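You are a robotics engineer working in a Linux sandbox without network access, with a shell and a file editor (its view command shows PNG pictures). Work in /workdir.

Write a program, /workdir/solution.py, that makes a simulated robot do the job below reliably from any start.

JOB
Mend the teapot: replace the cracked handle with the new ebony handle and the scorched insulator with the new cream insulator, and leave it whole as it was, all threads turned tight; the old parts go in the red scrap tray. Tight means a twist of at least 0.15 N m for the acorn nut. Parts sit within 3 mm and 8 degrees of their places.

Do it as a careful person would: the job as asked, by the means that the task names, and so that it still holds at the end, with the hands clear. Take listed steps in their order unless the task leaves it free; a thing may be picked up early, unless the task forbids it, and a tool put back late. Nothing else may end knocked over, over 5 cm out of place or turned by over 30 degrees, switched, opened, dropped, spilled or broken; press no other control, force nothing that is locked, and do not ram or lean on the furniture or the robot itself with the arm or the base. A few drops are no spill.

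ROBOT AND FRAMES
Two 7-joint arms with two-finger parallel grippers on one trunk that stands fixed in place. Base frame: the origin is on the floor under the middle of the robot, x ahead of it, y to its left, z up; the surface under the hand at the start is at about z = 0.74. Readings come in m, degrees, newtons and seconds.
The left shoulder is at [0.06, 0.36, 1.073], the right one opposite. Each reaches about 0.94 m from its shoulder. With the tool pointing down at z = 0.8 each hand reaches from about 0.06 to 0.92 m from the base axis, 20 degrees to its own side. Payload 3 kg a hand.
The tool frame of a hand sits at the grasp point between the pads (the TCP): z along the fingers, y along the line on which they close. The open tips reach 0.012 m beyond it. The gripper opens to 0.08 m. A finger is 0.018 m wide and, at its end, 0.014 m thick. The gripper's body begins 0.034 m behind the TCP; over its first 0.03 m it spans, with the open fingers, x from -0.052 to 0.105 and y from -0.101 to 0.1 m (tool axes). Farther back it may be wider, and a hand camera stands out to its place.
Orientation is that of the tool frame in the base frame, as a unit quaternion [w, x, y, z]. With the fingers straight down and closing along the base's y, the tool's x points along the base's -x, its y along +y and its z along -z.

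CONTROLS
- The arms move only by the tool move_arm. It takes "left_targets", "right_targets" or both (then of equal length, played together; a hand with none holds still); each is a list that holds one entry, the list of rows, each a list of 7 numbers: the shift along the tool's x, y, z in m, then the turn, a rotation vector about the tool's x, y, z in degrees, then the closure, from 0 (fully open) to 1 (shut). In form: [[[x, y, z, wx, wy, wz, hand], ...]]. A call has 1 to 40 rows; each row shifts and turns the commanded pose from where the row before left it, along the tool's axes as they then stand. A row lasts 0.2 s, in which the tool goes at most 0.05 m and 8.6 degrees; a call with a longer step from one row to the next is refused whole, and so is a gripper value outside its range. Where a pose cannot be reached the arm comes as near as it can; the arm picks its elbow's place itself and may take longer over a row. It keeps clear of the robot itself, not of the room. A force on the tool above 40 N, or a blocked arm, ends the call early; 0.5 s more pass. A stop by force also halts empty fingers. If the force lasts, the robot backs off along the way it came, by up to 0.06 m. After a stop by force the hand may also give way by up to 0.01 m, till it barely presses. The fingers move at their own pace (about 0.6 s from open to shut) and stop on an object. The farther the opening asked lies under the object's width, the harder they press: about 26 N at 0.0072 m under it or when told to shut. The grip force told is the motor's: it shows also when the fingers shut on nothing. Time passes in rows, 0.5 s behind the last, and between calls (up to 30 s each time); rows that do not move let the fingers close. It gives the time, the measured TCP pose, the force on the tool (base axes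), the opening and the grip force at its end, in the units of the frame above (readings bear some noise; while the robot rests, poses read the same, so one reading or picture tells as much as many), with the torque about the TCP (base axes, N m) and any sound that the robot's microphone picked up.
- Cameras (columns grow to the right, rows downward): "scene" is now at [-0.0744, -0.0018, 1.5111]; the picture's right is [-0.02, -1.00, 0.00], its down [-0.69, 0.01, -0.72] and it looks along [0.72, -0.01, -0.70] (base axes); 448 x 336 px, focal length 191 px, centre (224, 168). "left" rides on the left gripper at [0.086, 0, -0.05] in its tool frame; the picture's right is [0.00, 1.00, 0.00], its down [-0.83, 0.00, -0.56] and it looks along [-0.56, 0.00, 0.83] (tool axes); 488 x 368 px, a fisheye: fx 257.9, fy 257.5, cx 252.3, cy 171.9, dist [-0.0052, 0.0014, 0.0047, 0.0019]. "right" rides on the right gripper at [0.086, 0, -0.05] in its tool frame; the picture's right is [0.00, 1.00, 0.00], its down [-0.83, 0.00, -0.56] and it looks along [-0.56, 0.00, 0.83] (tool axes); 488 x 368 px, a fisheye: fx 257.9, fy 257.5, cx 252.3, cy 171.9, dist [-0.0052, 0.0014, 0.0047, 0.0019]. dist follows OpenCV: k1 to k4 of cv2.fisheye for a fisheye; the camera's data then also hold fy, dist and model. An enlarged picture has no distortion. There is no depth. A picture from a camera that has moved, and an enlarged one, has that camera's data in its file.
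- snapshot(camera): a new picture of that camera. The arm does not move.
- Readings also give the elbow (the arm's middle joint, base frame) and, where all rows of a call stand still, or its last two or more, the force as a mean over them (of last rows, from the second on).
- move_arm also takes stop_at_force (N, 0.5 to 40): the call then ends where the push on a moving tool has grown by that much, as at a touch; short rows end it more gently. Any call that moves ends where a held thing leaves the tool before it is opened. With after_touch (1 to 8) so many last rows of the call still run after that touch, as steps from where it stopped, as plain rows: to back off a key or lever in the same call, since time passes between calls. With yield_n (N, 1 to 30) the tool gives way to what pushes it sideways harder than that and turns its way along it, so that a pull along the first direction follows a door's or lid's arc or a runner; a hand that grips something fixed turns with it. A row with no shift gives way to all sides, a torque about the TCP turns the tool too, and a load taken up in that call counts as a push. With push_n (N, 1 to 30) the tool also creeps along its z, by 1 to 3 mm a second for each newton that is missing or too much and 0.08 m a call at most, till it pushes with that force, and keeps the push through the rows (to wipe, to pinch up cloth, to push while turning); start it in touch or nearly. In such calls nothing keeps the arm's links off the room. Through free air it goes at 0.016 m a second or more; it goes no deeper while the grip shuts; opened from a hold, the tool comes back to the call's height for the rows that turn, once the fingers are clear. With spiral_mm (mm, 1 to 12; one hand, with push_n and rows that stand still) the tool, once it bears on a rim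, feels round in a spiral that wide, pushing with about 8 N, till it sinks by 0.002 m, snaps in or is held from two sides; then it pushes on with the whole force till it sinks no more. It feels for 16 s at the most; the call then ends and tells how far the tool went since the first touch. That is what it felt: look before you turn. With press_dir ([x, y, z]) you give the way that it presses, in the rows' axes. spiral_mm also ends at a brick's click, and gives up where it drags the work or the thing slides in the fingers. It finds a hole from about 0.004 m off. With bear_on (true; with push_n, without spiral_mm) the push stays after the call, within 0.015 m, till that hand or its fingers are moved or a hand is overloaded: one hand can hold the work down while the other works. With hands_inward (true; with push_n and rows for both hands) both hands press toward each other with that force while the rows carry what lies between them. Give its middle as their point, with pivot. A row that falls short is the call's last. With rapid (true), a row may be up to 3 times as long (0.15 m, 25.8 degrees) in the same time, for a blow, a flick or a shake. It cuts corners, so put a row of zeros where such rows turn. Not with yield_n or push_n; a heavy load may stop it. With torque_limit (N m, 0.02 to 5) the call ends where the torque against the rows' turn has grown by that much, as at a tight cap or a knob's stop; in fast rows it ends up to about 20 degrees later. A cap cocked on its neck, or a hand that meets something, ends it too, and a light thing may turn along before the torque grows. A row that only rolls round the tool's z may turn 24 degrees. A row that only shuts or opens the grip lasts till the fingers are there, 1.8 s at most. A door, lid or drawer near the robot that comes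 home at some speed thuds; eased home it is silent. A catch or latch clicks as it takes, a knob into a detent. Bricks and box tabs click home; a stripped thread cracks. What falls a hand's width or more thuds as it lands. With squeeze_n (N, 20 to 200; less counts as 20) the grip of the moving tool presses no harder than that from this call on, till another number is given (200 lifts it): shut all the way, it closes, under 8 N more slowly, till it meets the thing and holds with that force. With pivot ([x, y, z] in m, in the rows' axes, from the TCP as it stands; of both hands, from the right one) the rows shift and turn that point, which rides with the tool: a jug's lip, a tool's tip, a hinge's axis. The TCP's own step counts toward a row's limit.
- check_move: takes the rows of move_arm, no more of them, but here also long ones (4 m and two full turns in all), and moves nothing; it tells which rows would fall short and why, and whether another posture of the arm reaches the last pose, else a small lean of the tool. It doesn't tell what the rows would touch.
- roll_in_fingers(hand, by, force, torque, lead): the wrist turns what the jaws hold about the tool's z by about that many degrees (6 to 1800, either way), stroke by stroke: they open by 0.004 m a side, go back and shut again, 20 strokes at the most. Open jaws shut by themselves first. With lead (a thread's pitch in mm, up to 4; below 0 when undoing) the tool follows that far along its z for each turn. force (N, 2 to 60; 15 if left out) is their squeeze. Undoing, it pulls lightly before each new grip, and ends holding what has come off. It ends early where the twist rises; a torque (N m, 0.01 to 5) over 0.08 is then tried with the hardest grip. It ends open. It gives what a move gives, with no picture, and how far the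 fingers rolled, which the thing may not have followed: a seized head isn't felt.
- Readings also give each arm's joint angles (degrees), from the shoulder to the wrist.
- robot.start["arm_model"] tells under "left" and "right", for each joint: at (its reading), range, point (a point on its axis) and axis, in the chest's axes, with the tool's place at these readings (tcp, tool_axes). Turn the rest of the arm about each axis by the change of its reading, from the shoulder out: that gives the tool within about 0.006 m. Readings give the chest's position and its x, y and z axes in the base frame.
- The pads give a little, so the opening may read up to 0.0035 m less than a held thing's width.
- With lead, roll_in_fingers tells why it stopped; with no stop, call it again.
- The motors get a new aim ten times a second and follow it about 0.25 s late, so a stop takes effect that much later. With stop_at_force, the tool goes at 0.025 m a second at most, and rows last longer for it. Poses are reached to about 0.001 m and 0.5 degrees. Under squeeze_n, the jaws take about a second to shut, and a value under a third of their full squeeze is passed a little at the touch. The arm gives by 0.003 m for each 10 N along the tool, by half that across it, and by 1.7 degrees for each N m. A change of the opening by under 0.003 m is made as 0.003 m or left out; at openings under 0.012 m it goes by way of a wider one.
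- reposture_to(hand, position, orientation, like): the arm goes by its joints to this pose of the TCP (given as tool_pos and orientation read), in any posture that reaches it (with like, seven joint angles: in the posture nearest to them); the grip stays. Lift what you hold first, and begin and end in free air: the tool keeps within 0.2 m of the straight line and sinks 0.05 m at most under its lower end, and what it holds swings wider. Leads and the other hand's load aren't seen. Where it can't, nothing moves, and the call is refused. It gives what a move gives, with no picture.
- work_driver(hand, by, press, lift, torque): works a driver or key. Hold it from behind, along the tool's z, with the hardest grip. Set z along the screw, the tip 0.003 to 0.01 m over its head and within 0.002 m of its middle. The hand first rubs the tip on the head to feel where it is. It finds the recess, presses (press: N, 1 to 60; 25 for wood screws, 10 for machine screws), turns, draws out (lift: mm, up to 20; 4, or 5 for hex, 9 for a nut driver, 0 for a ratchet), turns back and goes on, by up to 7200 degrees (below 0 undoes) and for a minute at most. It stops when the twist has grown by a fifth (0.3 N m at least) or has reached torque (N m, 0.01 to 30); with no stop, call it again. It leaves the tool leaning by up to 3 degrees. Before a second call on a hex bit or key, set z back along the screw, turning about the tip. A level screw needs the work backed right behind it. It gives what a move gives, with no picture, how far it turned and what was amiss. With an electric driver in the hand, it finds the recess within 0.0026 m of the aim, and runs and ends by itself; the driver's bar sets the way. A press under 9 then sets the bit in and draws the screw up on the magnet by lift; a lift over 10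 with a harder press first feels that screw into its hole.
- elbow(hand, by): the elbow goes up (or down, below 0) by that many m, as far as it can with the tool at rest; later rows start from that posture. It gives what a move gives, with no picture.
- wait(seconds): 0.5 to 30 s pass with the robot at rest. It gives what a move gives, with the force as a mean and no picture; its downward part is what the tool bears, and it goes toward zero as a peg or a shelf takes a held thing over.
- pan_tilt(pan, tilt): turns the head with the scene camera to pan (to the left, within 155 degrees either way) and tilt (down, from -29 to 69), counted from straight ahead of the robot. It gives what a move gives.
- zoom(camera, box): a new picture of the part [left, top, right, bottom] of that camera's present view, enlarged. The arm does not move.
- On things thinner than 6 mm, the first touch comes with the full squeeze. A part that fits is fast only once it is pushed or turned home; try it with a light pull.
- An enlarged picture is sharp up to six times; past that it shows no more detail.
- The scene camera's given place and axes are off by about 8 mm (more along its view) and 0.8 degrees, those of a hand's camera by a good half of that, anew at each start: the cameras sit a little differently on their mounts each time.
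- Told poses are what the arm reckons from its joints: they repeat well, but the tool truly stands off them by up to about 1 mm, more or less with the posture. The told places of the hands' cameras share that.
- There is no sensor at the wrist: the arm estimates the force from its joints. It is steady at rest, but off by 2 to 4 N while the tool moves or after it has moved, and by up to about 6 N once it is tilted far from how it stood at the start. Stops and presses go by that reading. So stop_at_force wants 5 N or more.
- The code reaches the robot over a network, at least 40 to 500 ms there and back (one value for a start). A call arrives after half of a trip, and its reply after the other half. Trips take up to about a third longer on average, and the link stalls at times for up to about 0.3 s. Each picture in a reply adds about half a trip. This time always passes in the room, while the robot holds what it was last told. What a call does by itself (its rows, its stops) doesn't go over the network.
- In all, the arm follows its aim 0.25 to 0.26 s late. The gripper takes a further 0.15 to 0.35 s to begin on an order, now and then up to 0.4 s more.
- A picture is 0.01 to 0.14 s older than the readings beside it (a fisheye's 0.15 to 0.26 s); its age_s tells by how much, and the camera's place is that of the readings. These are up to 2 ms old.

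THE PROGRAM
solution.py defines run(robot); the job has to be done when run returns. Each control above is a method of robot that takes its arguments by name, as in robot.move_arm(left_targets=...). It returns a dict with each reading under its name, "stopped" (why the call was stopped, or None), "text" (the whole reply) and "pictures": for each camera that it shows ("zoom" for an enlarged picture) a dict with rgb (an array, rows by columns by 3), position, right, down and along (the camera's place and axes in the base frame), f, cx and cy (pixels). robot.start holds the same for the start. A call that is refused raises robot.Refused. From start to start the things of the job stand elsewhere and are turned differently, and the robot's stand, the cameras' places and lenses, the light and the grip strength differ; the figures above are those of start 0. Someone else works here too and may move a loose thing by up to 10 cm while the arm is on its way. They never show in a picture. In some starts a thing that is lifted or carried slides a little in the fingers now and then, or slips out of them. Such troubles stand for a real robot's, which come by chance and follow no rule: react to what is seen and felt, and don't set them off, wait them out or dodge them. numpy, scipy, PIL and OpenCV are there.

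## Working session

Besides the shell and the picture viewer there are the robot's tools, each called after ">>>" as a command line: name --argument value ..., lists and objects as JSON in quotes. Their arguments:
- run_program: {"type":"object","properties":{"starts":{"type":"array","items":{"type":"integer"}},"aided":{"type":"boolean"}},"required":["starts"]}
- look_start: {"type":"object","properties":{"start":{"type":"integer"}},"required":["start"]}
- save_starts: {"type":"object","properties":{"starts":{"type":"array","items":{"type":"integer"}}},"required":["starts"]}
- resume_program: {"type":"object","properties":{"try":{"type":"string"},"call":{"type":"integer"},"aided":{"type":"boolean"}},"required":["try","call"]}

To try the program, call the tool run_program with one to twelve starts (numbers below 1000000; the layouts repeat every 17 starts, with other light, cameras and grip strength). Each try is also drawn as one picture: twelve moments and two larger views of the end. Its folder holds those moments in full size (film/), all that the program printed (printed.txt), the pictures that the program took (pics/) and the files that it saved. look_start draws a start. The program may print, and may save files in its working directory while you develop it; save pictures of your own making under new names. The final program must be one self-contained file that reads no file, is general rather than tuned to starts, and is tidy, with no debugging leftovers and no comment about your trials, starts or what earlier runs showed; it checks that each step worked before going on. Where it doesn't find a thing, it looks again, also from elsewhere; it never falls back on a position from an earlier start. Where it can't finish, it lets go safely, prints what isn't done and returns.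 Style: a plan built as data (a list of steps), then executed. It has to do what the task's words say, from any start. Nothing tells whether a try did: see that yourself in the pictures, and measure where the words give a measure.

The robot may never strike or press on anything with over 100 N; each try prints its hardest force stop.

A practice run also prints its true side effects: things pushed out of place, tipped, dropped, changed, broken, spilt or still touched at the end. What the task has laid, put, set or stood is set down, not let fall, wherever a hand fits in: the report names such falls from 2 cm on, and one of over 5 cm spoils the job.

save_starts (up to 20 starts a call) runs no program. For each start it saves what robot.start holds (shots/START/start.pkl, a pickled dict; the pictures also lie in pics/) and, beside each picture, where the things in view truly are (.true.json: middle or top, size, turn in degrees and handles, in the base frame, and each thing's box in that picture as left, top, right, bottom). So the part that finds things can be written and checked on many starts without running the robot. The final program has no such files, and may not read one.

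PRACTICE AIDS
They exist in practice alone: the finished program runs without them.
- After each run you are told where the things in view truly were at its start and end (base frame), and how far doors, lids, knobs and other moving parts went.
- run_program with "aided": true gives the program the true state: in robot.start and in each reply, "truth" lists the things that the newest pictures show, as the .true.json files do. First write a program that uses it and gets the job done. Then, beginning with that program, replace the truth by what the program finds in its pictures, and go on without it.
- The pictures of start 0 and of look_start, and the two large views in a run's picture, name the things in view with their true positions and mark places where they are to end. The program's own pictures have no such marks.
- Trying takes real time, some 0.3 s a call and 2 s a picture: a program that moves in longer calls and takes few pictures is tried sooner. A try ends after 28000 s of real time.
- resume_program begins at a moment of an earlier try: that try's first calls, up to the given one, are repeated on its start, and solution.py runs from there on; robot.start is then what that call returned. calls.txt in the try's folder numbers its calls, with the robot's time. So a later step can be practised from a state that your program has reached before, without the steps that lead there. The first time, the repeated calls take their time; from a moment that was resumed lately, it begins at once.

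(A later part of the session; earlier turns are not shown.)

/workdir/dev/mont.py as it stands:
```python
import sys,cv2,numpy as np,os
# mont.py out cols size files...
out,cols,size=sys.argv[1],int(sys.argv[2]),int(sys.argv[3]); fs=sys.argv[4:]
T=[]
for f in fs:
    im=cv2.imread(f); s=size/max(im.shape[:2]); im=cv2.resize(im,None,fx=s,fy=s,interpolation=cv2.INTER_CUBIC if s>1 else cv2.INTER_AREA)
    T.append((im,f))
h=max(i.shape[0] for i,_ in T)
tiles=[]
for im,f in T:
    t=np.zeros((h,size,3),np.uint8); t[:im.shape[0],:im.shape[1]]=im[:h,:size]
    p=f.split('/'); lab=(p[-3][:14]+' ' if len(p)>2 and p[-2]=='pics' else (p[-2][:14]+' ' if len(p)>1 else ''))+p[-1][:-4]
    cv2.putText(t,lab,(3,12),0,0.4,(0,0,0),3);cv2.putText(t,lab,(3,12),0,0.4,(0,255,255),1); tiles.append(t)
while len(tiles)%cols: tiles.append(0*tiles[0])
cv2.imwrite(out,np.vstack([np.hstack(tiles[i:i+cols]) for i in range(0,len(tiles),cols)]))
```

>>> run_program --starts '[1]' --aided true

```text
start 1: the program ran to its end; ended at 63 s after 39 calls; force stops 0; side effects: none; picture: runs/013_start1/film.png
truly, at the start (base frame, m): silver teapot middle [0.726, -0.056, 0.822], turned -95.0 degrees; cream insulator middle [0.517, 0.112, 0.745], turned 123.0 degrees; cream insulator middle [0.72, -0.125, 0.873], turned -95.0 degrees; ebony handle middle [0.615, 0.273, 0.748], turned 34.0 degrees; acorn nut middle [0.728, -0.037, 0.906], turned -95.0 degrees; acorn nut middle [0.72, -0.125, 0.906], turned -95.0 degrees; cracked handle middle [0.724, -0.081, 0.887], turned -95.0 degrees; scorched insulator middle [0.728, -0.037, 0.873], turned -95.0 degrees; pot scrap top [0.7, -0.29, 0.744], turned -93.0 degrees; red scrap tray middle [0.7, -0.29, 0.752], turned -93.0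 degrees
truly, at the end (base frame, m): silver teapot middle [0.726, -0.056, 0.822], turned -95.0 degrees; cream insulator middle [0.517, 0.112, 0.745], turned 123.0 degrees; cream insulator middle [0.72, -0.125, 0.873], turned -95.0 degrees; ebony handle middle [0.615, 0.273, 0.748], turned 34.0 degrees; acorn nut middle [0.728, -0.037, 0.906], turned -95.0 degrees; acorn nut middle [0.72, -0.125, 0.906], turned -95.0 degrees; cracked handle middle [0.724, -0.081, 0.887], turned -95.0 degrees; scorched insulator middle [0.728, -0.037, 0.873], turned -95.0 degrees; pot scrap top [0.7, -0.29, 0.744], turned -93.0 degrees; drip pan middle [0.535, 0.57, 0.745], turned -90.0 degrees; drip pan middle [0.535, 0.66, 0.745], turned -90.0 degrees; candle cup middle [0.625, 0.58, 0.758], turned -90.0 degrees; candle cup middle [0.625, 0.655, 0.758], turned -90.0 degrees
wall 70.3584554195404
```

View /tmp/m.png

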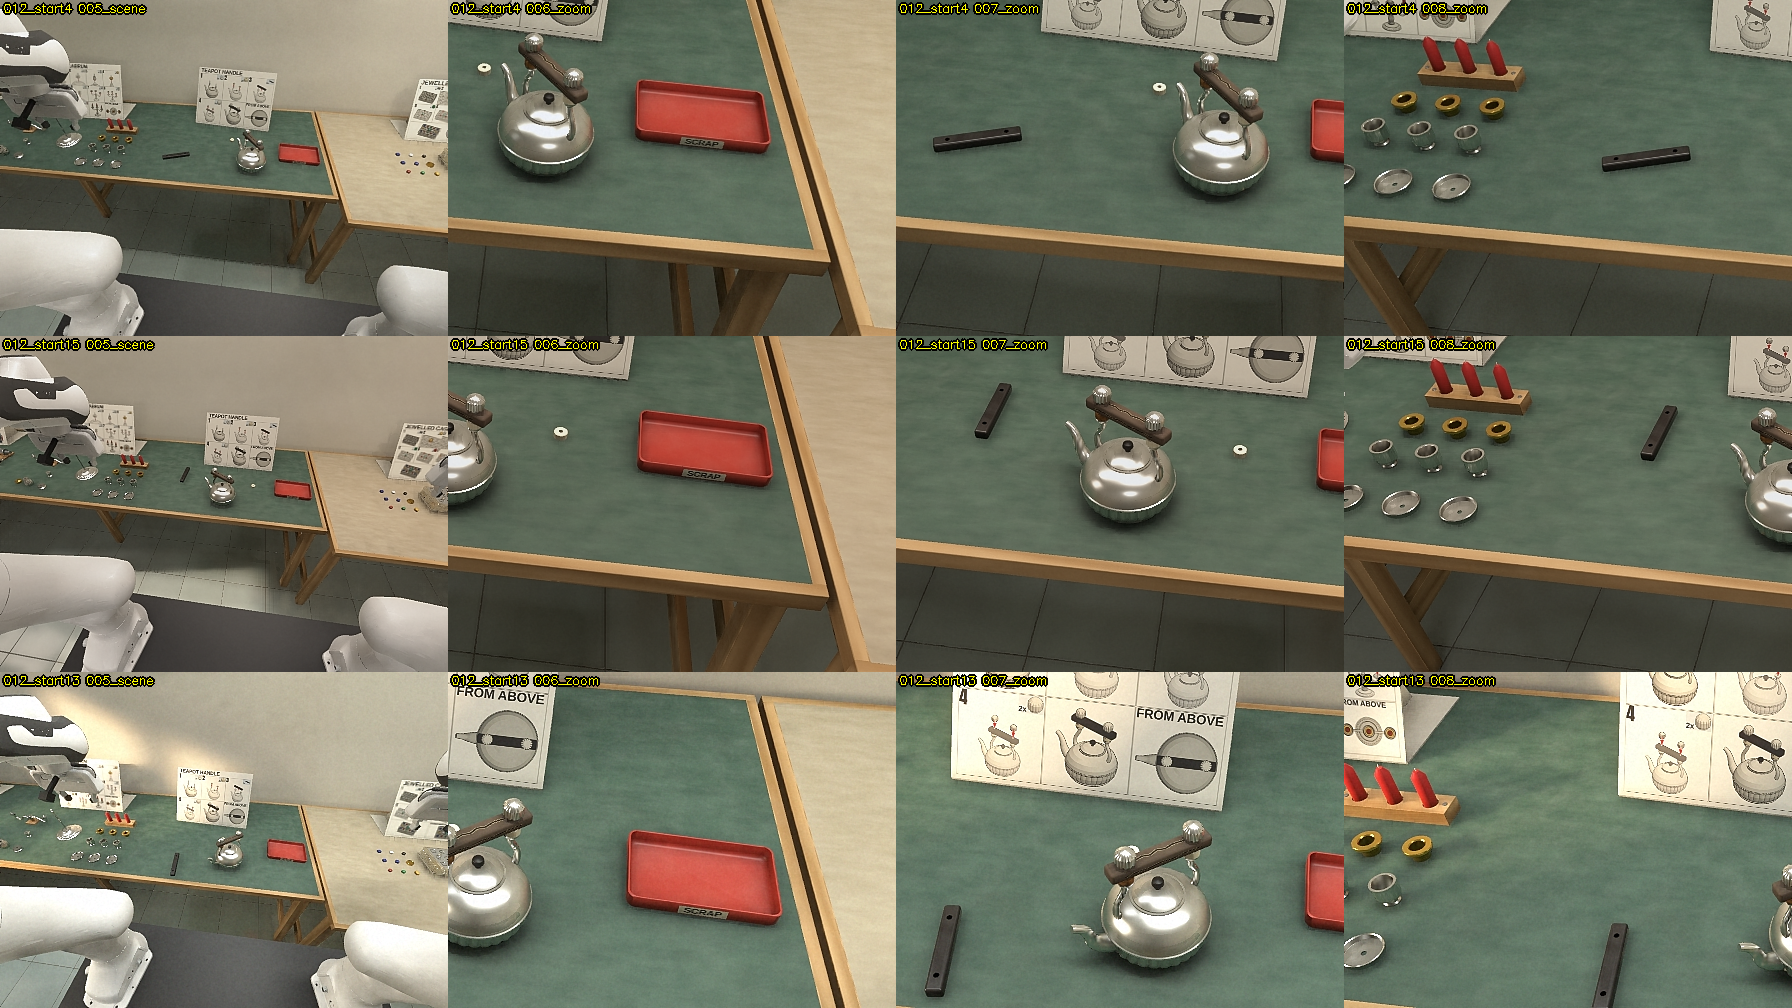

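>>> run_program --starts '[2,3,4,6,8,9,10,12,13,15,16]' --aided true

```text
start 2: the program ran to its end; ended at 71 s after 36 calls; force stops 0; side effects: none; picture: runs/014_start2/film.png
truly, at the start (base frame, m): silver teapot middle [0.71, 0.094, 0.822], turned -101.0 degrees; cream insulator middle [0.79, -0.059, 0.745], turned -45.0 degrees; cream insulator middle [0.696, 0.026, 0.873], turned -101.0 degrees; ebony handle middle [0.726, 0.339, 0.748], turned 100.0 degrees; acorn nut middle [0.714, 0.112, 0.906], turned -101.0 degrees; acorn nut middle [0.696, 0.026, 0.906], turned -101.0 degrees; cracked handle middle [0.705, 0.069, 0.887], turned -101.0 degrees; scorched insulator middle [0.714, 0.112, 0.873], turned -101.0 degrees; pot scrap top [0.75, -0.24, 0.744], turned -93.0 degrees; red scrap tray middle [0.75, -0.24, 0.752], turned -93.0 degrees
truly, at the end (base frame, m): silver teapot middle [0.71, 0.094, 0.822], turned -101.0 degrees; cream insulator middle [0.79, -0.059, 0.745], turned -45.0 degrees; cream insulator middle [0.696, 0.026, 0.873], turned -101.0 degrees; ebony handle middle [0.726, 0.339, 0.748], turned 100.0 degrees; acorn nut middle [0.714, 0.112, 0.906], turned -101.0 degrees; acorn nut middle [0.696, 0.026, 0.906], turned -101.0 degrees; cracked handle middle [0.705, 0.069, 0.887], turned -101.0 degrees; scorched insulator middle [0.714, 0.112, 0.873], turned -101.0 degrees; pot scrap top [0.75, -0.24, 0.744], turned -93.0 degrees; drip pan middle [0.585, 0.62, 0.745], turned -90.0 degrees; drip pan middle [0.585, 0.71, 0.745], turned -90.0 degrees; candle cup middle [0.675, 0.63, 0.758], turned -90.0 degrees
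wall 88.215749502182

start 3: the program ran to its end; ended at 57 s after 33 calls; force stops 0; side effects: none; picture: runs/014_start3/film.png
truly, at the start (base frame, m): silver teapot middle [0.533, 0.243, 0.822], turned -115.0 degrees; cream insulator middle [0.678, 0.219, 0.745], turned -81.0 degrees; cream insulator middle [0.504, 0.18, 0.873], turned -115.0 degrees; ebony handle middle [0.56, 0.417, 0.748], turned 163.0 degrees; acorn nut middle [0.541, 0.26, 0.906], turned -115.0 degrees; acorn nut middle [0.504, 0.18, 0.906], turned -115.0 degrees; cracked handle middle [0.522, 0.22, 0.887], turned -115.0 degrees; scorched insulator middle [0.541, 0.26, 0.873], turned -115.0 degrees; pot scrap top [0.65, -0.14, 0.744], turned -93.0 degrees; red scrap tray middle [0.65, -0.14, 0.752], turned -93.0 degrees
truly, at the end (base frame, m): silver teapot middle [0.533, 0.243, 0.822], turned -115.0 degrees; cream insulator middle [0.678, 0.219, 0.745], turned -81.0 degrees; cream insulator middle [0.504, 0.18, 0.873], turned -115.0 degrees; ebony handle middle [0.56, 0.417, 0.748], turned 163.0 degrees; acorn nut middle [0.541, 0.26, 0.906], turned -115.0 degrees; acorn nut middle [0.504, 0.18, 0.906], turned -115.0 degrees; cracked handle middle [0.522, 0.22, 0.887], turned -115.0 degrees; scorched insulator middle [0.541, 0.26, 0.873], turned -115.0 degrees; pot scrap top [0.65, -0.14, 0.744], turned -93.0 degrees; drip pan middle [0.485, 0.72, 0.745], turned -90.0 degrees; candle cup middle [0.575, 0.73, 0.758], turned -90.0 degrees
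wall 75.28939652442932

start 4: the program ran to its end; ended at 65 s after 36 calls; force stops 0; side effects: none; picture: runs/014_start4/film.png
truly, at the start (base frame, m): silver teapot middle [0.731, 0.005, 0.822], turned -143.0 degrees; cream insulator middle [0.883, 0.093, 0.745], turned 171.0 degrees; cream insulator middle [0.676, -0.037, 0.873], turned -143.0 degrees; ebony handle middle [0.727, 0.354, 0.748], turned 108.0 degrees; acorn nut middle [0.746, 0.016, 0.906], turned -143.0 degrees; acorn nut middle [0.676, -0.037, 0.906], turned -143.0 degrees; cracked handle middle [0.711, -0.011, 0.887], turned -143.0 degrees; scorched insulator middle [0.746, 0.016, 0.873], turned -143.0 degrees; pot scrap top [0.8, -0.24, 0.744], turned -93.0 degrees
truly, at the end (base frame, m): silver teapot middle [0.731, 0.005, 0.822], turned -143.0 degrees; cream insulator middle [0.883, 0.093, 0.745], turned 171.0 degrees; cream insulator middle [0.676, -0.037, 0.873], turned -143.0 degrees; ebony handle middle [0.727, 0.354, 0.748], turned 108.0 degrees; acorn nut middle [0.746, 0.016, 0.906], turned -143.0 degrees; acorn nut middle [0.676, -0.037, 0.906], turned -143.0 degrees; cracked handle middle [0.711, -0.011, 0.887], turned -143.0 degrees; scorched insulator middle [0.746, 0.016, 0.873], turned -143.0 degrees; pot scrap top [0.8, -0.24, 0.744], turned -93.0 degrees; drip pan middle [0.635, 0.62, 0.745], turned -90.0 degrees
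wall 82.50189232826233

start 6: the program ran to its end; ended at 76 s after 39 calls; force stops 0; side effects: none; picture: runs/014_start6/film.png
truly, at the start (base frame, m): silver teapot middle [0.647, -0.043, 0.822], turned -31.0 degrees; cream insulator middle [0.52, 0.225, 0.745], turned -100.0 degrees; cream insulator middle [0.706, -0.079, 0.873], turned -31.0 degrees; ebony handle middle [0.664, 0.186, 0.748], turned 1.0 degrees; acorn nut middle [0.631, -0.033, 0.906], turned -31.0 degrees; acorn nut middle [0.706, -0.079, 0.906], turned -31.0 degrees; cracked handle middle [0.668, -0.056, 0.887], turned -31.0 degrees; scorched insulator middle [0.631, -0.033, 0.873], turned -31.0 degrees; pot scrap top [0.65, -0.29, 0.744], turned -93.0 degrees; red scrap tray middle [0.65, -0.29, 0.752], turned -93.0 degrees
truly, at the end (base frame, m): silver teapot middle [0.647, -0.043, 0.822], turned -31.0 degrees; cream insulator middle [0.52, 0.225, 0.745], turned -100.0 degrees; cream insulator middle [0.706, -0.079, 0.873], turned -31.0 degrees; ebony handle middle [0.664, 0.186, 0.748], turned 1.0 degrees; acorn nut middle [0.631, -0.033, 0.906], turned -31.0 degrees; acorn nut middle [0.706, -0.079, 0.906], turned -31.0 degrees; cracked handle middle [0.668, -0.056, 0.887], turned -31.0 degrees; scorched insulator middle [0.631, -0.033, 0.873], turned -31.0 degrees; pot scrap top [0.65, -0.29, 0.744], turned -93.0 degrees; drip pan middle [0.485, 0.57, 0.745], turned -90.0 degrees; drip pan middle [0.485, 0.66, 0.745], turned -90.0 degrees; candle cup middle [0.575, 0.58, 0.758], turned -90.0 degrees; candle cup middle [0.575, 0.655, 0.758], turned -90.0 degrees; gilt nozzle middle [0.66, 0.58, 0.751], turned -90.0 degrees; gilt nozzle middle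 [0.66, 0.655, 0.751], turned -90.0 degrees
wall 97.56055283546448

start 8: the program ran to its end; ended at 59 s after 36 calls; force stops 0; side effects: none; picture: runs/014_start8/film.png
truly, at the start (base frame, m): silver teapot middle [0.651, 0.247, 0.822], turned -114.0 degrees; cream insulator middle [0.746, 0.417, 0.745], turned -7.0 degrees; cream insulator middle [0.623, 0.184, 0.873], turned -114.0 degrees; ebony handle middle [0.615, 0.523, 0.748], turned -116.0 degrees; acorn nut middle [0.659, 0.264, 0.906], turned -114.0 degrees; acorn nut middle [0.623, 0.184, 0.906], turned -114.0 degrees; cracked handle middle [0.641, 0.224, 0.887], turned -114.0 degrees; scorched insulator middle [0.659, 0.264, 0.873], turned -114.0 degrees; pot scrap top [0.7, -0.09, 0.744], turned -93.0 degrees
truly, at the end (base frame, m): silver teapot middle [0.651, 0.247, 0.822], turned -114.0 degrees; cream insulator middle [0.746, 0.417, 0.745], turned -7.0 degrees; cream insulator middle [0.623, 0.184, 0.873], turned -114.0 degrees; ebony handle middle [0.615, 0.523, 0.748], turned -116.0 degrees; acorn nut middle [0.659, 0.264, 0.906], turned -114.0 degrees; acorn nut middle [0.623, 0.184, 0.906], turned -114.0 degrees; cracked handle middle [0.641, 0.224, 0.887], turned -114.0 degrees; scorched insulator middle [0.659, 0.264, 0.873], turned -114.0 degrees; pot scrap top [0.7, -0.09, 0.744], turned -93.0 degrees; drip pan middle [0.535, 0.77, 0.745], turned -90.0 degrees
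wall 76.65866017341614

start 9: the program ran to its end; ended at 66 s after 36 calls; force stops 0; side effects: none; picture: runs/014_start9/film.png
truly, at the start (base frame, m): silver teapot middle [0.592, 0.084, 0.822], turned -50.0 degrees; cream insulator middle [0.442, 0.134, 0.745], turned -105.0 degrees; cream insulator middle [0.637, 0.032, 0.873], turned -50.0 degrees; ebony handle middle [0.581, 0.299, 0.748], turned 8.0 degrees; acorn nut middle [0.58, 0.099, 0.906], turned -50.0 degrees; acorn nut middle [0.637, 0.032, 0.906], turned -50.0 degrees; cracked handle middle [0.608, 0.065, 0.887], turned -50.0 degrees; scorched insulator middle [0.58, 0.099, 0.873], turned -50.0 degrees; pot scrap top [0.65, -0.19, 0.744], turned -93.0 degrees; red scrap tray middle [0.65, -0.19, 0.752], turned -93.0 degrees
truly, at the end (base frame, m): silver teapot middle [0.592, 0.084, 0.822], turned -50.0 degrees; cream insulator middle [0.442, 0.134, 0.745], turned -105.0 degrees; cream insulator middle [0.637, 0.032, 0.873], turned -50.0 degrees; ebony handle middle [0.581, 0.299, 0.748], turned 8.0 degrees; acorn nut middle [0.58, 0.099, 0.906], turned -50.0 degrees; acorn nut middle [0.637, 0.032, 0.906], turned -50.0 degrees; cracked handle middle [0.608, 0.065, 0.887], turned -50.0 degrees; scorched insulator middle [0.58, 0.099, 0.873], turned -50.0 degrees; pot scrap top [0.65, -0.19, 0.744], turned -93.0 degrees; drip pan middle [0.485, 0.67, 0.745], turned -90.0 degrees; candle cup middle [0.575, 0.68, 0.758], turned -90.0 degrees; drip pan middle [0.485, 0.76, 0.745], turned -90.0 degrees; candle cup middle [0.575, 0.755, 0.758], turned -90.0 degrees
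wall 86.531813621521

start 10: the program ran to its end; ended at 68 s after 39 calls; force stops 0; side effects: none; picture: runs/014_start10/film.png
truly, at the start (base frame, m): silver teapot middle [0.578, 0.149, 0.822], turned -80.0 degrees; cream insulator middle [0.419, 0.256, 0.745], turned 172.0 degrees; ebony handle middle [0.687, 0.388, 0.748], turned 91.0 degrees; acorn nut middle [0.575, 0.167, 0.906], turned -80.0 degrees; acorn nut middle [0.591, 0.081, 0.906], turned -80.0 degrees; cracked handle middle [0.583, 0.124, 0.887], turned -80.0 degrees; pot scrap top [0.6, -0.09, 0.744], turned -93.0 degrees; red scrap tray middle [0.6, -0.09, 0.752], turned -93.0 degrees
truly, at the end (base frame, m): silver teapot middle [0.578, 0.149, 0.822], turned -80.0 degrees; cream insulator middle [0.419, 0.256, 0.745], turned 172.0 degrees; cream insulator middle [0.591, 0.081, 0.873], turned -80.0 degrees; ebony handle middle [0.687, 0.388, 0.748], turned 91.0 degrees; acorn nut middle [0.575, 0.167, 0.906], turned -80.0 degrees; acorn nut middle [0.591, 0.081, 0.906], turned -80.0 degrees; cracked handle middle [0.583, 0.124, 0.887], turned -80.0 degrees; scorched insulator middle [0.575, 0.167, 0.873], turned -80.0 degrees; pot scrap top [0.6, -0.09, 0.744], turned -93.0 degrees; drip pan middle [0.435, 0.77, 0.745], turned -90.0 degrees; candle cup middle [0.525, 0.78, 0.758], turned -90.0 degrees
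wall 86.30253839492798

start 12: the program ran to its end; ended at 73 s after 39 calls; force stops 0; side effects: none; picture: runs/014_start12/film.png
truly, at the start (base frame, m): silver teapot middle [0.615, 0.131, 0.822], turned -81.0 degrees; cream insulator middle [0.438, 0.393, 0.745], turned -10.0 degrees; cream insulator middle [0.627, 0.062, 0.873], turned -81.0 degrees; ebony handle middle [0.594, 0.47, 0.748], turned -93.0 degrees; acorn nut middle [0.612, 0.149, 0.906], turned -81.0 degrees; acorn nut middle [0.627, 0.062, 0.906], turned -81.0 degrees; cracked handle middle [0.619, 0.106, 0.887], turned -81.0 degrees; scorched insulator middle [0.612, 0.149, 0.873], turned -81.0 degrees; pot scrap top [0.6, -0.14, 0.744], turned -93.0 degrees; red scrap tray middle [0.6, -0.14, 0.752], turned -93.0 degrees
truly, at the end (base frame, m): silver teapot middle [0.615, 0.131, 0.822], turned -81.0 degrees; cream insulator middle [0.438, 0.393, 0.745], turned -10.0 degrees; cream insulator middle [0.627, 0.062, 0.873], turned -81.0 degrees; ebony handle middle [0.594, 0.47, 0.748], turned -93.0 degrees; acorn nut middle [0.612, 0.149, 0.906], turned -81.0 degrees; acorn nut middle [0.627, 0.062, 0.906], turned -81.0 degrees; cracked handle middle [0.619, 0.106, 0.887], turned -81.0 degrees; scorched insulator middle [0.612, 0.149, 0.873], turned -81.0 degrees; pot scrap top [0.6, -0.14, 0.744], turned -93.0 degrees; drip pan middle [0.435, 0.72, 0.745], turned -90.0 degrees; candle cup middle [0.525, 0.73, 0.758], turned -90.0 degrees; gilt nozzle middle [0.61, 0.73, 0.751], turned -90.0 degrees
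wall 90.15329241752625

start 13: the program ran to its end; ended at 60 s after 36 calls; force stops 0; side effects: none; picture: runs/014_start13/film.png
truly, at the start (base frame, m): silver teapot middle [0.497, 0.067, 0.822], turned -54.0 degrees; cream insulator middle [0.645, 0.093, 0.745], turned 41.0 degrees; cream insulator middle [0.538, 0.011, 0.873], turned -54.0 degrees; ebony handle middle [0.449, 0.303, 0.748], turned 7.0 degrees; acorn nut middle [0.486, 0.082, 0.906], turned -54.0 degrees; acorn nut middle [0.538, 0.011, 0.906], turned -54.0 degrees; cracked handle middle [0.512, 0.046, 0.887], turned -54.0 degrees; scorched insulator middle [0.486, 0.082, 0.873], turned -54.0 degrees; pot scrap top [0.6, -0.24, 0.744], turned -93.0 degrees; red scrap tray middle [0.6, -0.24, 0.752], turned -93.0 degrees
truly, at the end (base frame, m): silver teapot middle [0.497, 0.067, 0.822], turned -54.0 degrees; cream insulator middle [0.645, 0.093, 0.745], turned 41.0 degrees; cream insulator middle [0.538, 0.011, 0.873], turned -54.0 degrees; ebony handle middle [0.449, 0.303, 0.748], turned 7.0 degrees; acorn nut middle [0.486, 0.082, 0.906], turned -54.0 degrees; acorn nut middle [0.538, 0.011, 0.906], turned -54.0 degrees; cracked handle middle [0.512, 0.046, 0.887], turned -54.0 degrees; scorched insulator middle [0.486, 0.082, 0.873], turned -54.0 degrees; pot scrap top [0.6, -0.24, 0.744], turned -93.0 degrees; drip pan middle [0.435, 0.62, 0.745], turned -90.0 degrees; candle cup middle [0.525, 0.63, 0.758], turned -90.0 degrees; candle cup middle [0.525, 0.705, 0.758], turned -90.0 degrees; drip pan middle [0.435, 0.71, 0.745], turned -90.0 degrees; gilt nozzle middle [0.61, 0.63, 0.751], turned -90.0 degrees; gilt nozzle middle [0.61, 0.705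, 0.751], turned -90.0 degrees; red candle middle [0.695, 0.65, 0.785], turned -90.0 degrees
wall 80.12670540809631

start 15: the program ran to its end; ended at 70 s after 36 calls; force stops 0; side effects: none; picture: runs/014_start15/film.png
truly, at the start (base frame, m): silver teapot middle [0.705, 0.151, 0.822], turned -121.0 degrees; cream insulator middle [0.81, -0.028, 0.745], turned -143.0 degrees; cream insulator middle [0.67, 0.092, 0.873], turned -121.0 degrees; ebony handle middle [0.854, 0.374, 0.748], turned 177.0 degrees; acorn nut middle [0.715, 0.167, 0.906], turned -121.0 degrees; acorn nut middle [0.67, 0.092, 0.906], turned -121.0 degrees; cracked handle middle [0.692, 0.13, 0.887], turned -121.0 degrees; scorched insulator middle [0.715, 0.167, 0.873], turned -121.0 degrees; pot scrap top [0.8, -0.24, 0.744], turned -93.0 degrees
truly, at the end (base frame, m): silver teapot middle [0.705, 0.151, 0.822], turned -121.0 degrees; cream insulator middle [0.81, -0.028, 0.745], turned -143.0 degrees; cream insulator middle [0.67, 0.092, 0.873], turned -121.0 degrees; ebony handle middle [0.854, 0.374, 0.748], turned 177.0 degrees; acorn nut middle [0.715, 0.167, 0.906], turned -121.0 degrees; acorn nut middle [0.67, 0.092, 0.906], turned -121.0 degrees; cracked handle middle [0.692, 0.13, 0.887], turned -121.0 degrees; scorched insulator middle [0.715, 0.167, 0.873], turned -121.0 degrees; pot scrap top [0.8, -0.24, 0.744], turned -93.0 degrees; drip pan middle [0.635, 0.62, 0.745], turned -90.0 degrees
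wall 82.67435908317566

start 16: the program ran to its end; ended at 67 s after 33 calls; force stops 0; side effects: none; picture: runs/014_start16/film.png
truly, at the start (base frame, m): silver teapot middle [0.679, 0.247, 0.822], turned -45.0 degrees; cream insulator middle [0.585, 0.017, 0.745], turned -91.0 degrees; cream insulator middle [0.729, 0.198, 0.873], turned -45.0 degrees; ebony handle middle [0.915, 0.439, 0.748], turned 33.0 degrees; acorn nut middle [0.666, 0.26, 0.906], turned -45.0 degrees; acorn nut middle [0.729, 0.198, 0.906], turned -45.0 degrees; cracked handle middle [0.697, 0.229, 0.887], turned -45.0 degrees; scorched insulator middle [0.666, 0.26, 0.873], turned -45.0 degrees; pot scrap top [0.7, -0.14, 0.744], turned -93.0 degrees; red scrap tray middle [0.7, -0.14, 0.752], turned -93.0 degrees
truly, at the end (base frame, m): silver teapot middle [0.679, 0.247, 0.822], turned -45.0 degrees; cream insulator middle [0.585, 0.017, 0.745], turned -91.0 degrees; cream insulator middle [0.729, 0.198, 0.873], turned -45.0 degrees; ebony handle middle [0.915, 0.439, 0.748], turned 33.0 degrees; acorn nut middle [0.666, 0.26, 0.906], turned -45.0 degrees; acorn nut middle [0.729, 0.198, 0.906], turned -45.0 degrees; cracked handle middle [0.697, 0.229, 0.887], turned -45.0 degrees; scorched insulator middle [0.666, 0.26, 0.873], turned -45.0 degrees; pot scrap top [0.7, -0.14, 0.744], turned -93.0 degrees; drip pan middle [0.535, 0.72, 0.745], turned -90.0 degrees; candle cup middle [0.625, 0.73, 0.758], turned -90.0 degrees
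wall 85.14785933494568
```

```bash
cd /workdir; ls runs/013_start1/pics | grep png | tr '\n' ' '; python3 dev/mont.py /tmp/m.png 5 380 $(ls runs/013_start1/pics/0[1-9]*zoom.png)
```

```text
000_left.png 000_right.png 000_scene.png 005_scene.png 006_zoom.png 007_zoom.png 008_zoom.png 010_zoom.png 013_zoom.png 015_zoom.png 018_zoom.png 022_zoom.png 024_zoom.png 028_zoom.png 030_zoom.png 035_zoom.png 038_zoom.png 040_zoom.png 043_zoom.png 047_zoom.png 
```

View /tmp/m.png

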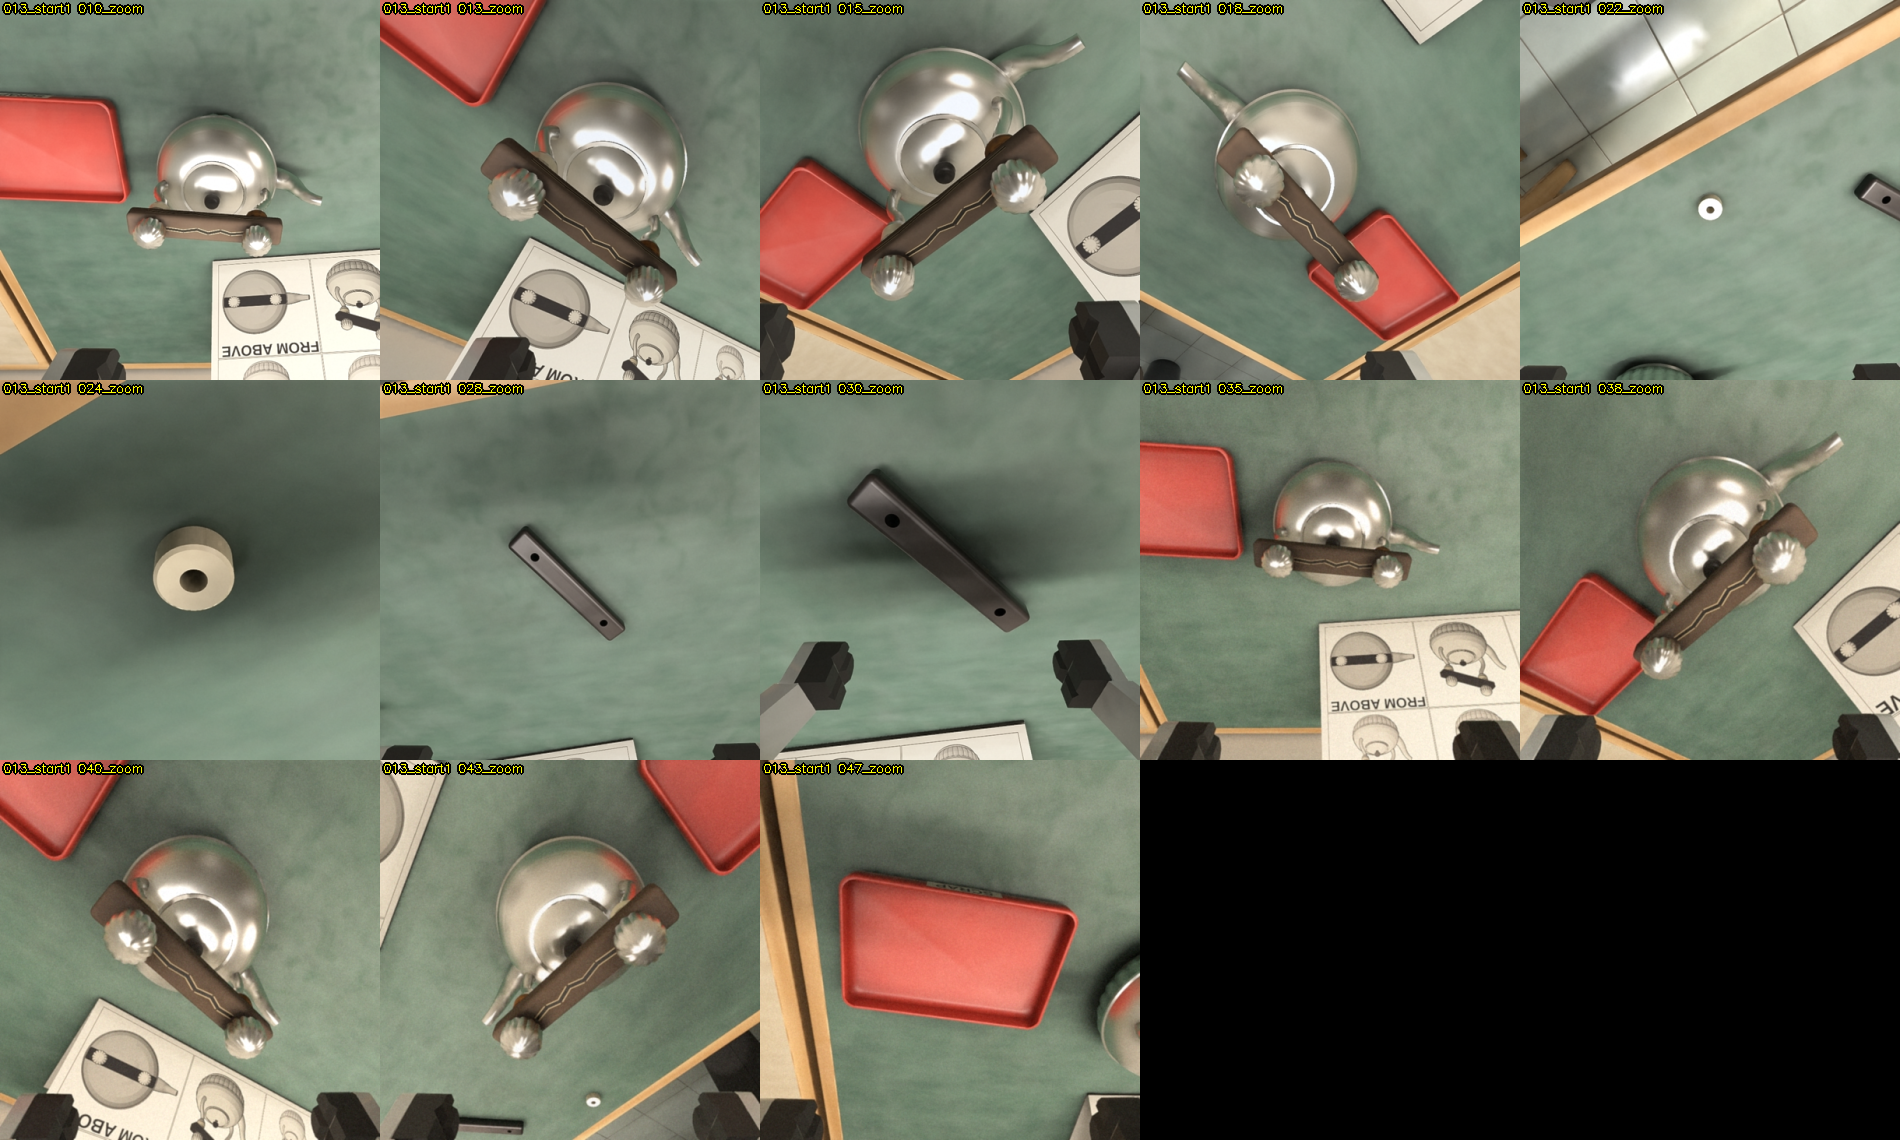

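```bash
cd /workdir
cat > dev/data.py <<'E'
import pickle,glob,cv2,numpy as np
np.set_printoptions(suppress=True,linewidth=200,precision=3)
STARTS=[1,2,3,4,6,8,9,10,12,13,15,16]
def load(n):
    d=pickle.load(open(glob.glob('/workdir/runs/01[34]_start%d/data.pkl'%n)[0],'rb'))
    for v in d['views']: v['pic']['rgb']=cv2.imdecode(v['pic']['png'],1)
    return d
def proj(p,X):
    q=(np.atleast_2d(X)-p['position'])@np.array([p['right'],p['down'],p['along']]).T
    return q[:,:2]/q[:,2:]*p['f']+[p['cx'],p['cy']]
def grid(ims,cols,size,out='/tmp/m.png'):
    T=[]
    for im in ims:
        if im.ndim==2: im=np.dstack([im]*3)
        s=size/max(im.shape[:2]); T.append(cv2.resize(np.clip(im,0,255).astype(np.uint8),None,fx=s,fy=s,interpolation=cv2.INTER_AREA if s<1 else cv2.INTER_CUBIC))
    h=max(t.shape[0] for t in T); w=max(t.shape[1] for t in T)
    T=[np.pad(t,((0,h-t.shape[0]),(0,w-t.shape[1]),(0,0))) for t in T]
    while len(T)%cols: T.append(0*T[0])
    cv2.imwrite(out,np.vstack([np.hstack(T[i:i+cols]) for i in range(0,len(T),cols)])[...,::-1])
E
cat > /tmp/c.py <<'E'
import sys; sys.path.insert(0,'/workdir/dev')
from data import *
def col(p,X):
    uv=proj(p,X).round().astype(int); h,w=p['rgb'].shape[:2]; ok=(uv>=0).all(1)&(uv<[w,h]).all(1)
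    if not ok.any(): return None
    return np.median(p['rgb'][uv[ok,1],uv[ok,0]],0)
def f(c): return '   -          ' if c is None else '%3d %+.2f %+.2f'%(c[1],np.log((c[0]+5)/(c[1]+5)),np.log((c[2]+5)/(c[1]+5)))
a=np.linspace(0,6.28,24); O=np.c_[np.cos(a),np.sin(a),0*a]
print('           bench | old | pot | bar | ring')
for n in STARTS:
    d=load(n); T=d['truth']; h=T['cracked handle']; C=np.array(h['centre']); u=np.array([np.cos(np.radians(h['yaw'])),np.sin(np.radians(h['yaw'])),0]); v=np.cross([0,0,1],u)
    b=T['ebony handle']; ub=np.array([np.cos(np.radians(b['yaw'])),np.sin(np.radians(b['yaw'])),0]); r=np.array(T['cream insulator']['centre'])
    for tag in ('tile','hand'):
        V={t:[x['pic'] for x in d['views'] if x['tag']==t] for t in ('tile','pot','barfar','ringfar')}
        P=[V['tile'][1],V['tile'][2],V['tile'][1]] if tag=='tile' else [V['pot'][0],V['barfar'][0],V['ringfar'][0]]
        print('%2d'%n,tag,f(col(P[1],np.array(b['centre'])+.1*O)),'|',f(col(P[0],C+[0,0,.008]+.025*O[:,:1]*u+.007*O[:,1:2]*v)),'|',f(col(P[0],C+[0,0,-.09]+.045*O)),'|',f(col(P[1],np.array(b['centre'])+.05*O[:,:1]*ub)),'|',f(col(P[2],r+.005*O+[0,0,.005])))
print({k:v for k,v in d['views'][5]['pic'].items() if k not in('rgb','png')}); print(T['cracked handle'])
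E
python3 /tmp/c.py
```

```text
           bench | old | pot | bar | ring
 1 tile 148 -0.01 -0.18 |  63 +0.31 -0.23 | 156 +0.16 -0.16 | 118 -0.02 -0.20 | 136 +0.01 -0.20
 1 hand 143 -0.13 -0.13 |  73 +0.19 -0.19 | 134 +0.05 -0.11 | 102 +0.08 -0.05 | 255 +0.00 +0.00
 2 tile 117 -0.14 -0.18 |  97 +0.21 -0.21 | 145 +0.10 -0.13 |  46 +0.18 -0.14 | 234 +0.02 -0.06
 2 hand 133 -0.13 -0.15 |  87 +0.18 -0.19 | 140 +0.09 -0.15 |  82 +0.08 -0.06 | 247 -0.01 -0.11
 3 tile 143 -0.15 -0.20 | 110 +0.16 -0.24 | 151 +0.05 -0.16 |  88 -0.10 -0.15 | 119 -0.07 -0.22
 3 hand 129 -0.13 -0.18 |  69 +0.16 -0.24 | 125 +0.05 -0.17 |  93 +0.06 -0.12 | 228 +0.04 -0.17
 4 tile 105 -0.18 -0.17 |  93 +0.07 -0.20 | 135 +0.04 -0.15 | 101 -0.15 -0.15 | 106 -0.19 -0.18
 4 hand 119 -0.16 -0.17 |  64 +0.19 -0.25 | 122 +0.04 -0.13 |  75 +0.05 -0.09 | 166 -0.03 -0.13
 6 tile 142 -0.16 -0.10 | 132 -0.18 -0.11 | 133 +0.08 -0.06 | 105 -0.14 -0.09 | 127 -0.14 -0.11
 6 hand 128 -0.17 -0.07 |  74 +0.15 -0.13 | 125 +0.04 -0.05 |  78 +0.06 +0.00 | 250 +0.02 +0.00
 8 tile 119 -0.17 -0.15 | 135 +0.06 -0.11 | 154 +0.04 -0.10 |  60 -0.02 -0.14 | 115 -0.18 -0.15
 8 hand 120 -0.20 -0.09 |  70 +0.15 -0.15 | 121 +0.02 -0.07 |  79 +0.00 -0.02 | 166 -0.03 -0.08
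 9 tile 107 -0.16 -0.18 |  79 +0.16 -0.22 | 152 +0.05 -0.18 |  57 +0.06 -0.13 | 178 +0.05 -0.20
 9 hand  97 -0.18 -0.15 |  61 +0.15 -0.24 | 125 +0.01 -0.17 |  61 +0.02 -0.10 | 227 +0.02 -0.16
10 tile 120 -0.11 -0.17 |  91 +0.21 -0.22 | 154 +0.10 -0.14 |  52 +0.12 -0.10 | 115 -0.08 -0.18
10 hand 127 -0.10 -0.15 |  72 +0.22 -0.20 | 135 +0.09 -0.11 |  51 +0.09 -0.12 | 253 +0.00 -0.11
12 tile 105 -0.18 -0.10 |  89 -0.14 -0.10 | 118 +0.06 -0.11 |  80 -0.17 -0.07 |    -          
12 hand 110 -0.19 -0.08 |  72 +0.12 -0.15 | 120 -0.01 -0.07 |  70 +0.03 -0.01 | 241 +0.00 -0.06
13 tile 118 -0.18 -0.14 |  76 +0.09 -0.17 | 149 +0.05 -0.14 |  89 -0.16 -0.12 |  99 +0.12 -0.21
13 hand 108 -0.22 -0.12 |  67 +0.10 -0.18 | 108 +0.01 -0.09 |  74 -0.03 -0.03 | 232 +0.01 -0.13
15 tile 106 -0.15 -0.18 |  64 +0.20 -0.19 | 136 +0.06 -0.15 |  67 -0.05 -0.15 | 103 -0.11 -0.18
15 hand 122 -0.12 -0.19 |  66 +0.21 -0.22 | 130 +0.06 -0.16 |  68 +0.09 -0.12 | 235 +0.07 -0.16
16 tile  96 -0.16 -0.18 |  68 +0.19 -0.22 | 134 +0.06 -0.15 |  49 +0.08 -0.14 |  90 +0.03 -0.20
16 hand  77 -0.19 -0.17 |  53 +0.07 -0.25 |  99 +0.03 -0.14 |  39 +0.09 -0.13 | 181 +0.03 -0.16
{'position': array([0.697, 0.144, 1.04 ]), 'right': array([-1.   ,  0.001,  0.003]), 'down': array([0.002, 0.828, 0.561]), 'along': array([-0.002,  0.561, -0.828]), 'f': 366.9, 'cx': 246.8, 'cy': 329.9, 'age_s': 0.222}
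{'name': 'cracked handle', 'centre': [0.697, 0.229, 0.887], 'size': [0.132, 0.022, 0.016], 'yaw': -45.0, 'tilt': 0, 'foot_top_z': [0.879, 0.895]}
```

```bash
cd /workdir && cat > /tmp/c.py <<'E'
import sys; sys.path.insert(0,'/workdir/dev')
from data import *
ims=[]
for n,tag,k in [(1,'tile',1),(13,'tile',2),(3,'tile',1),(16,'pot',1),(1,'bar',0),(9,'barfar',0),(6,'ringfar',0),(10,'potfar',1)]:
    p=[x['pic'] for x in load(n)['views'] if x['tag']==tag][k]
    L=np.log(cv2.GaussianBlur(p['rgb'].astype(np.float32),(0,0),1)+8)
    a=L[...,0]-L[...,1]; b=L[...,2]-L[...,1]
    ims+=[p['rgb'],128+400*a,200+400*(a+b*.8)]
grid(ims,6,300)
E
python3 /tmp/c.py
```

```text
(no output)
```

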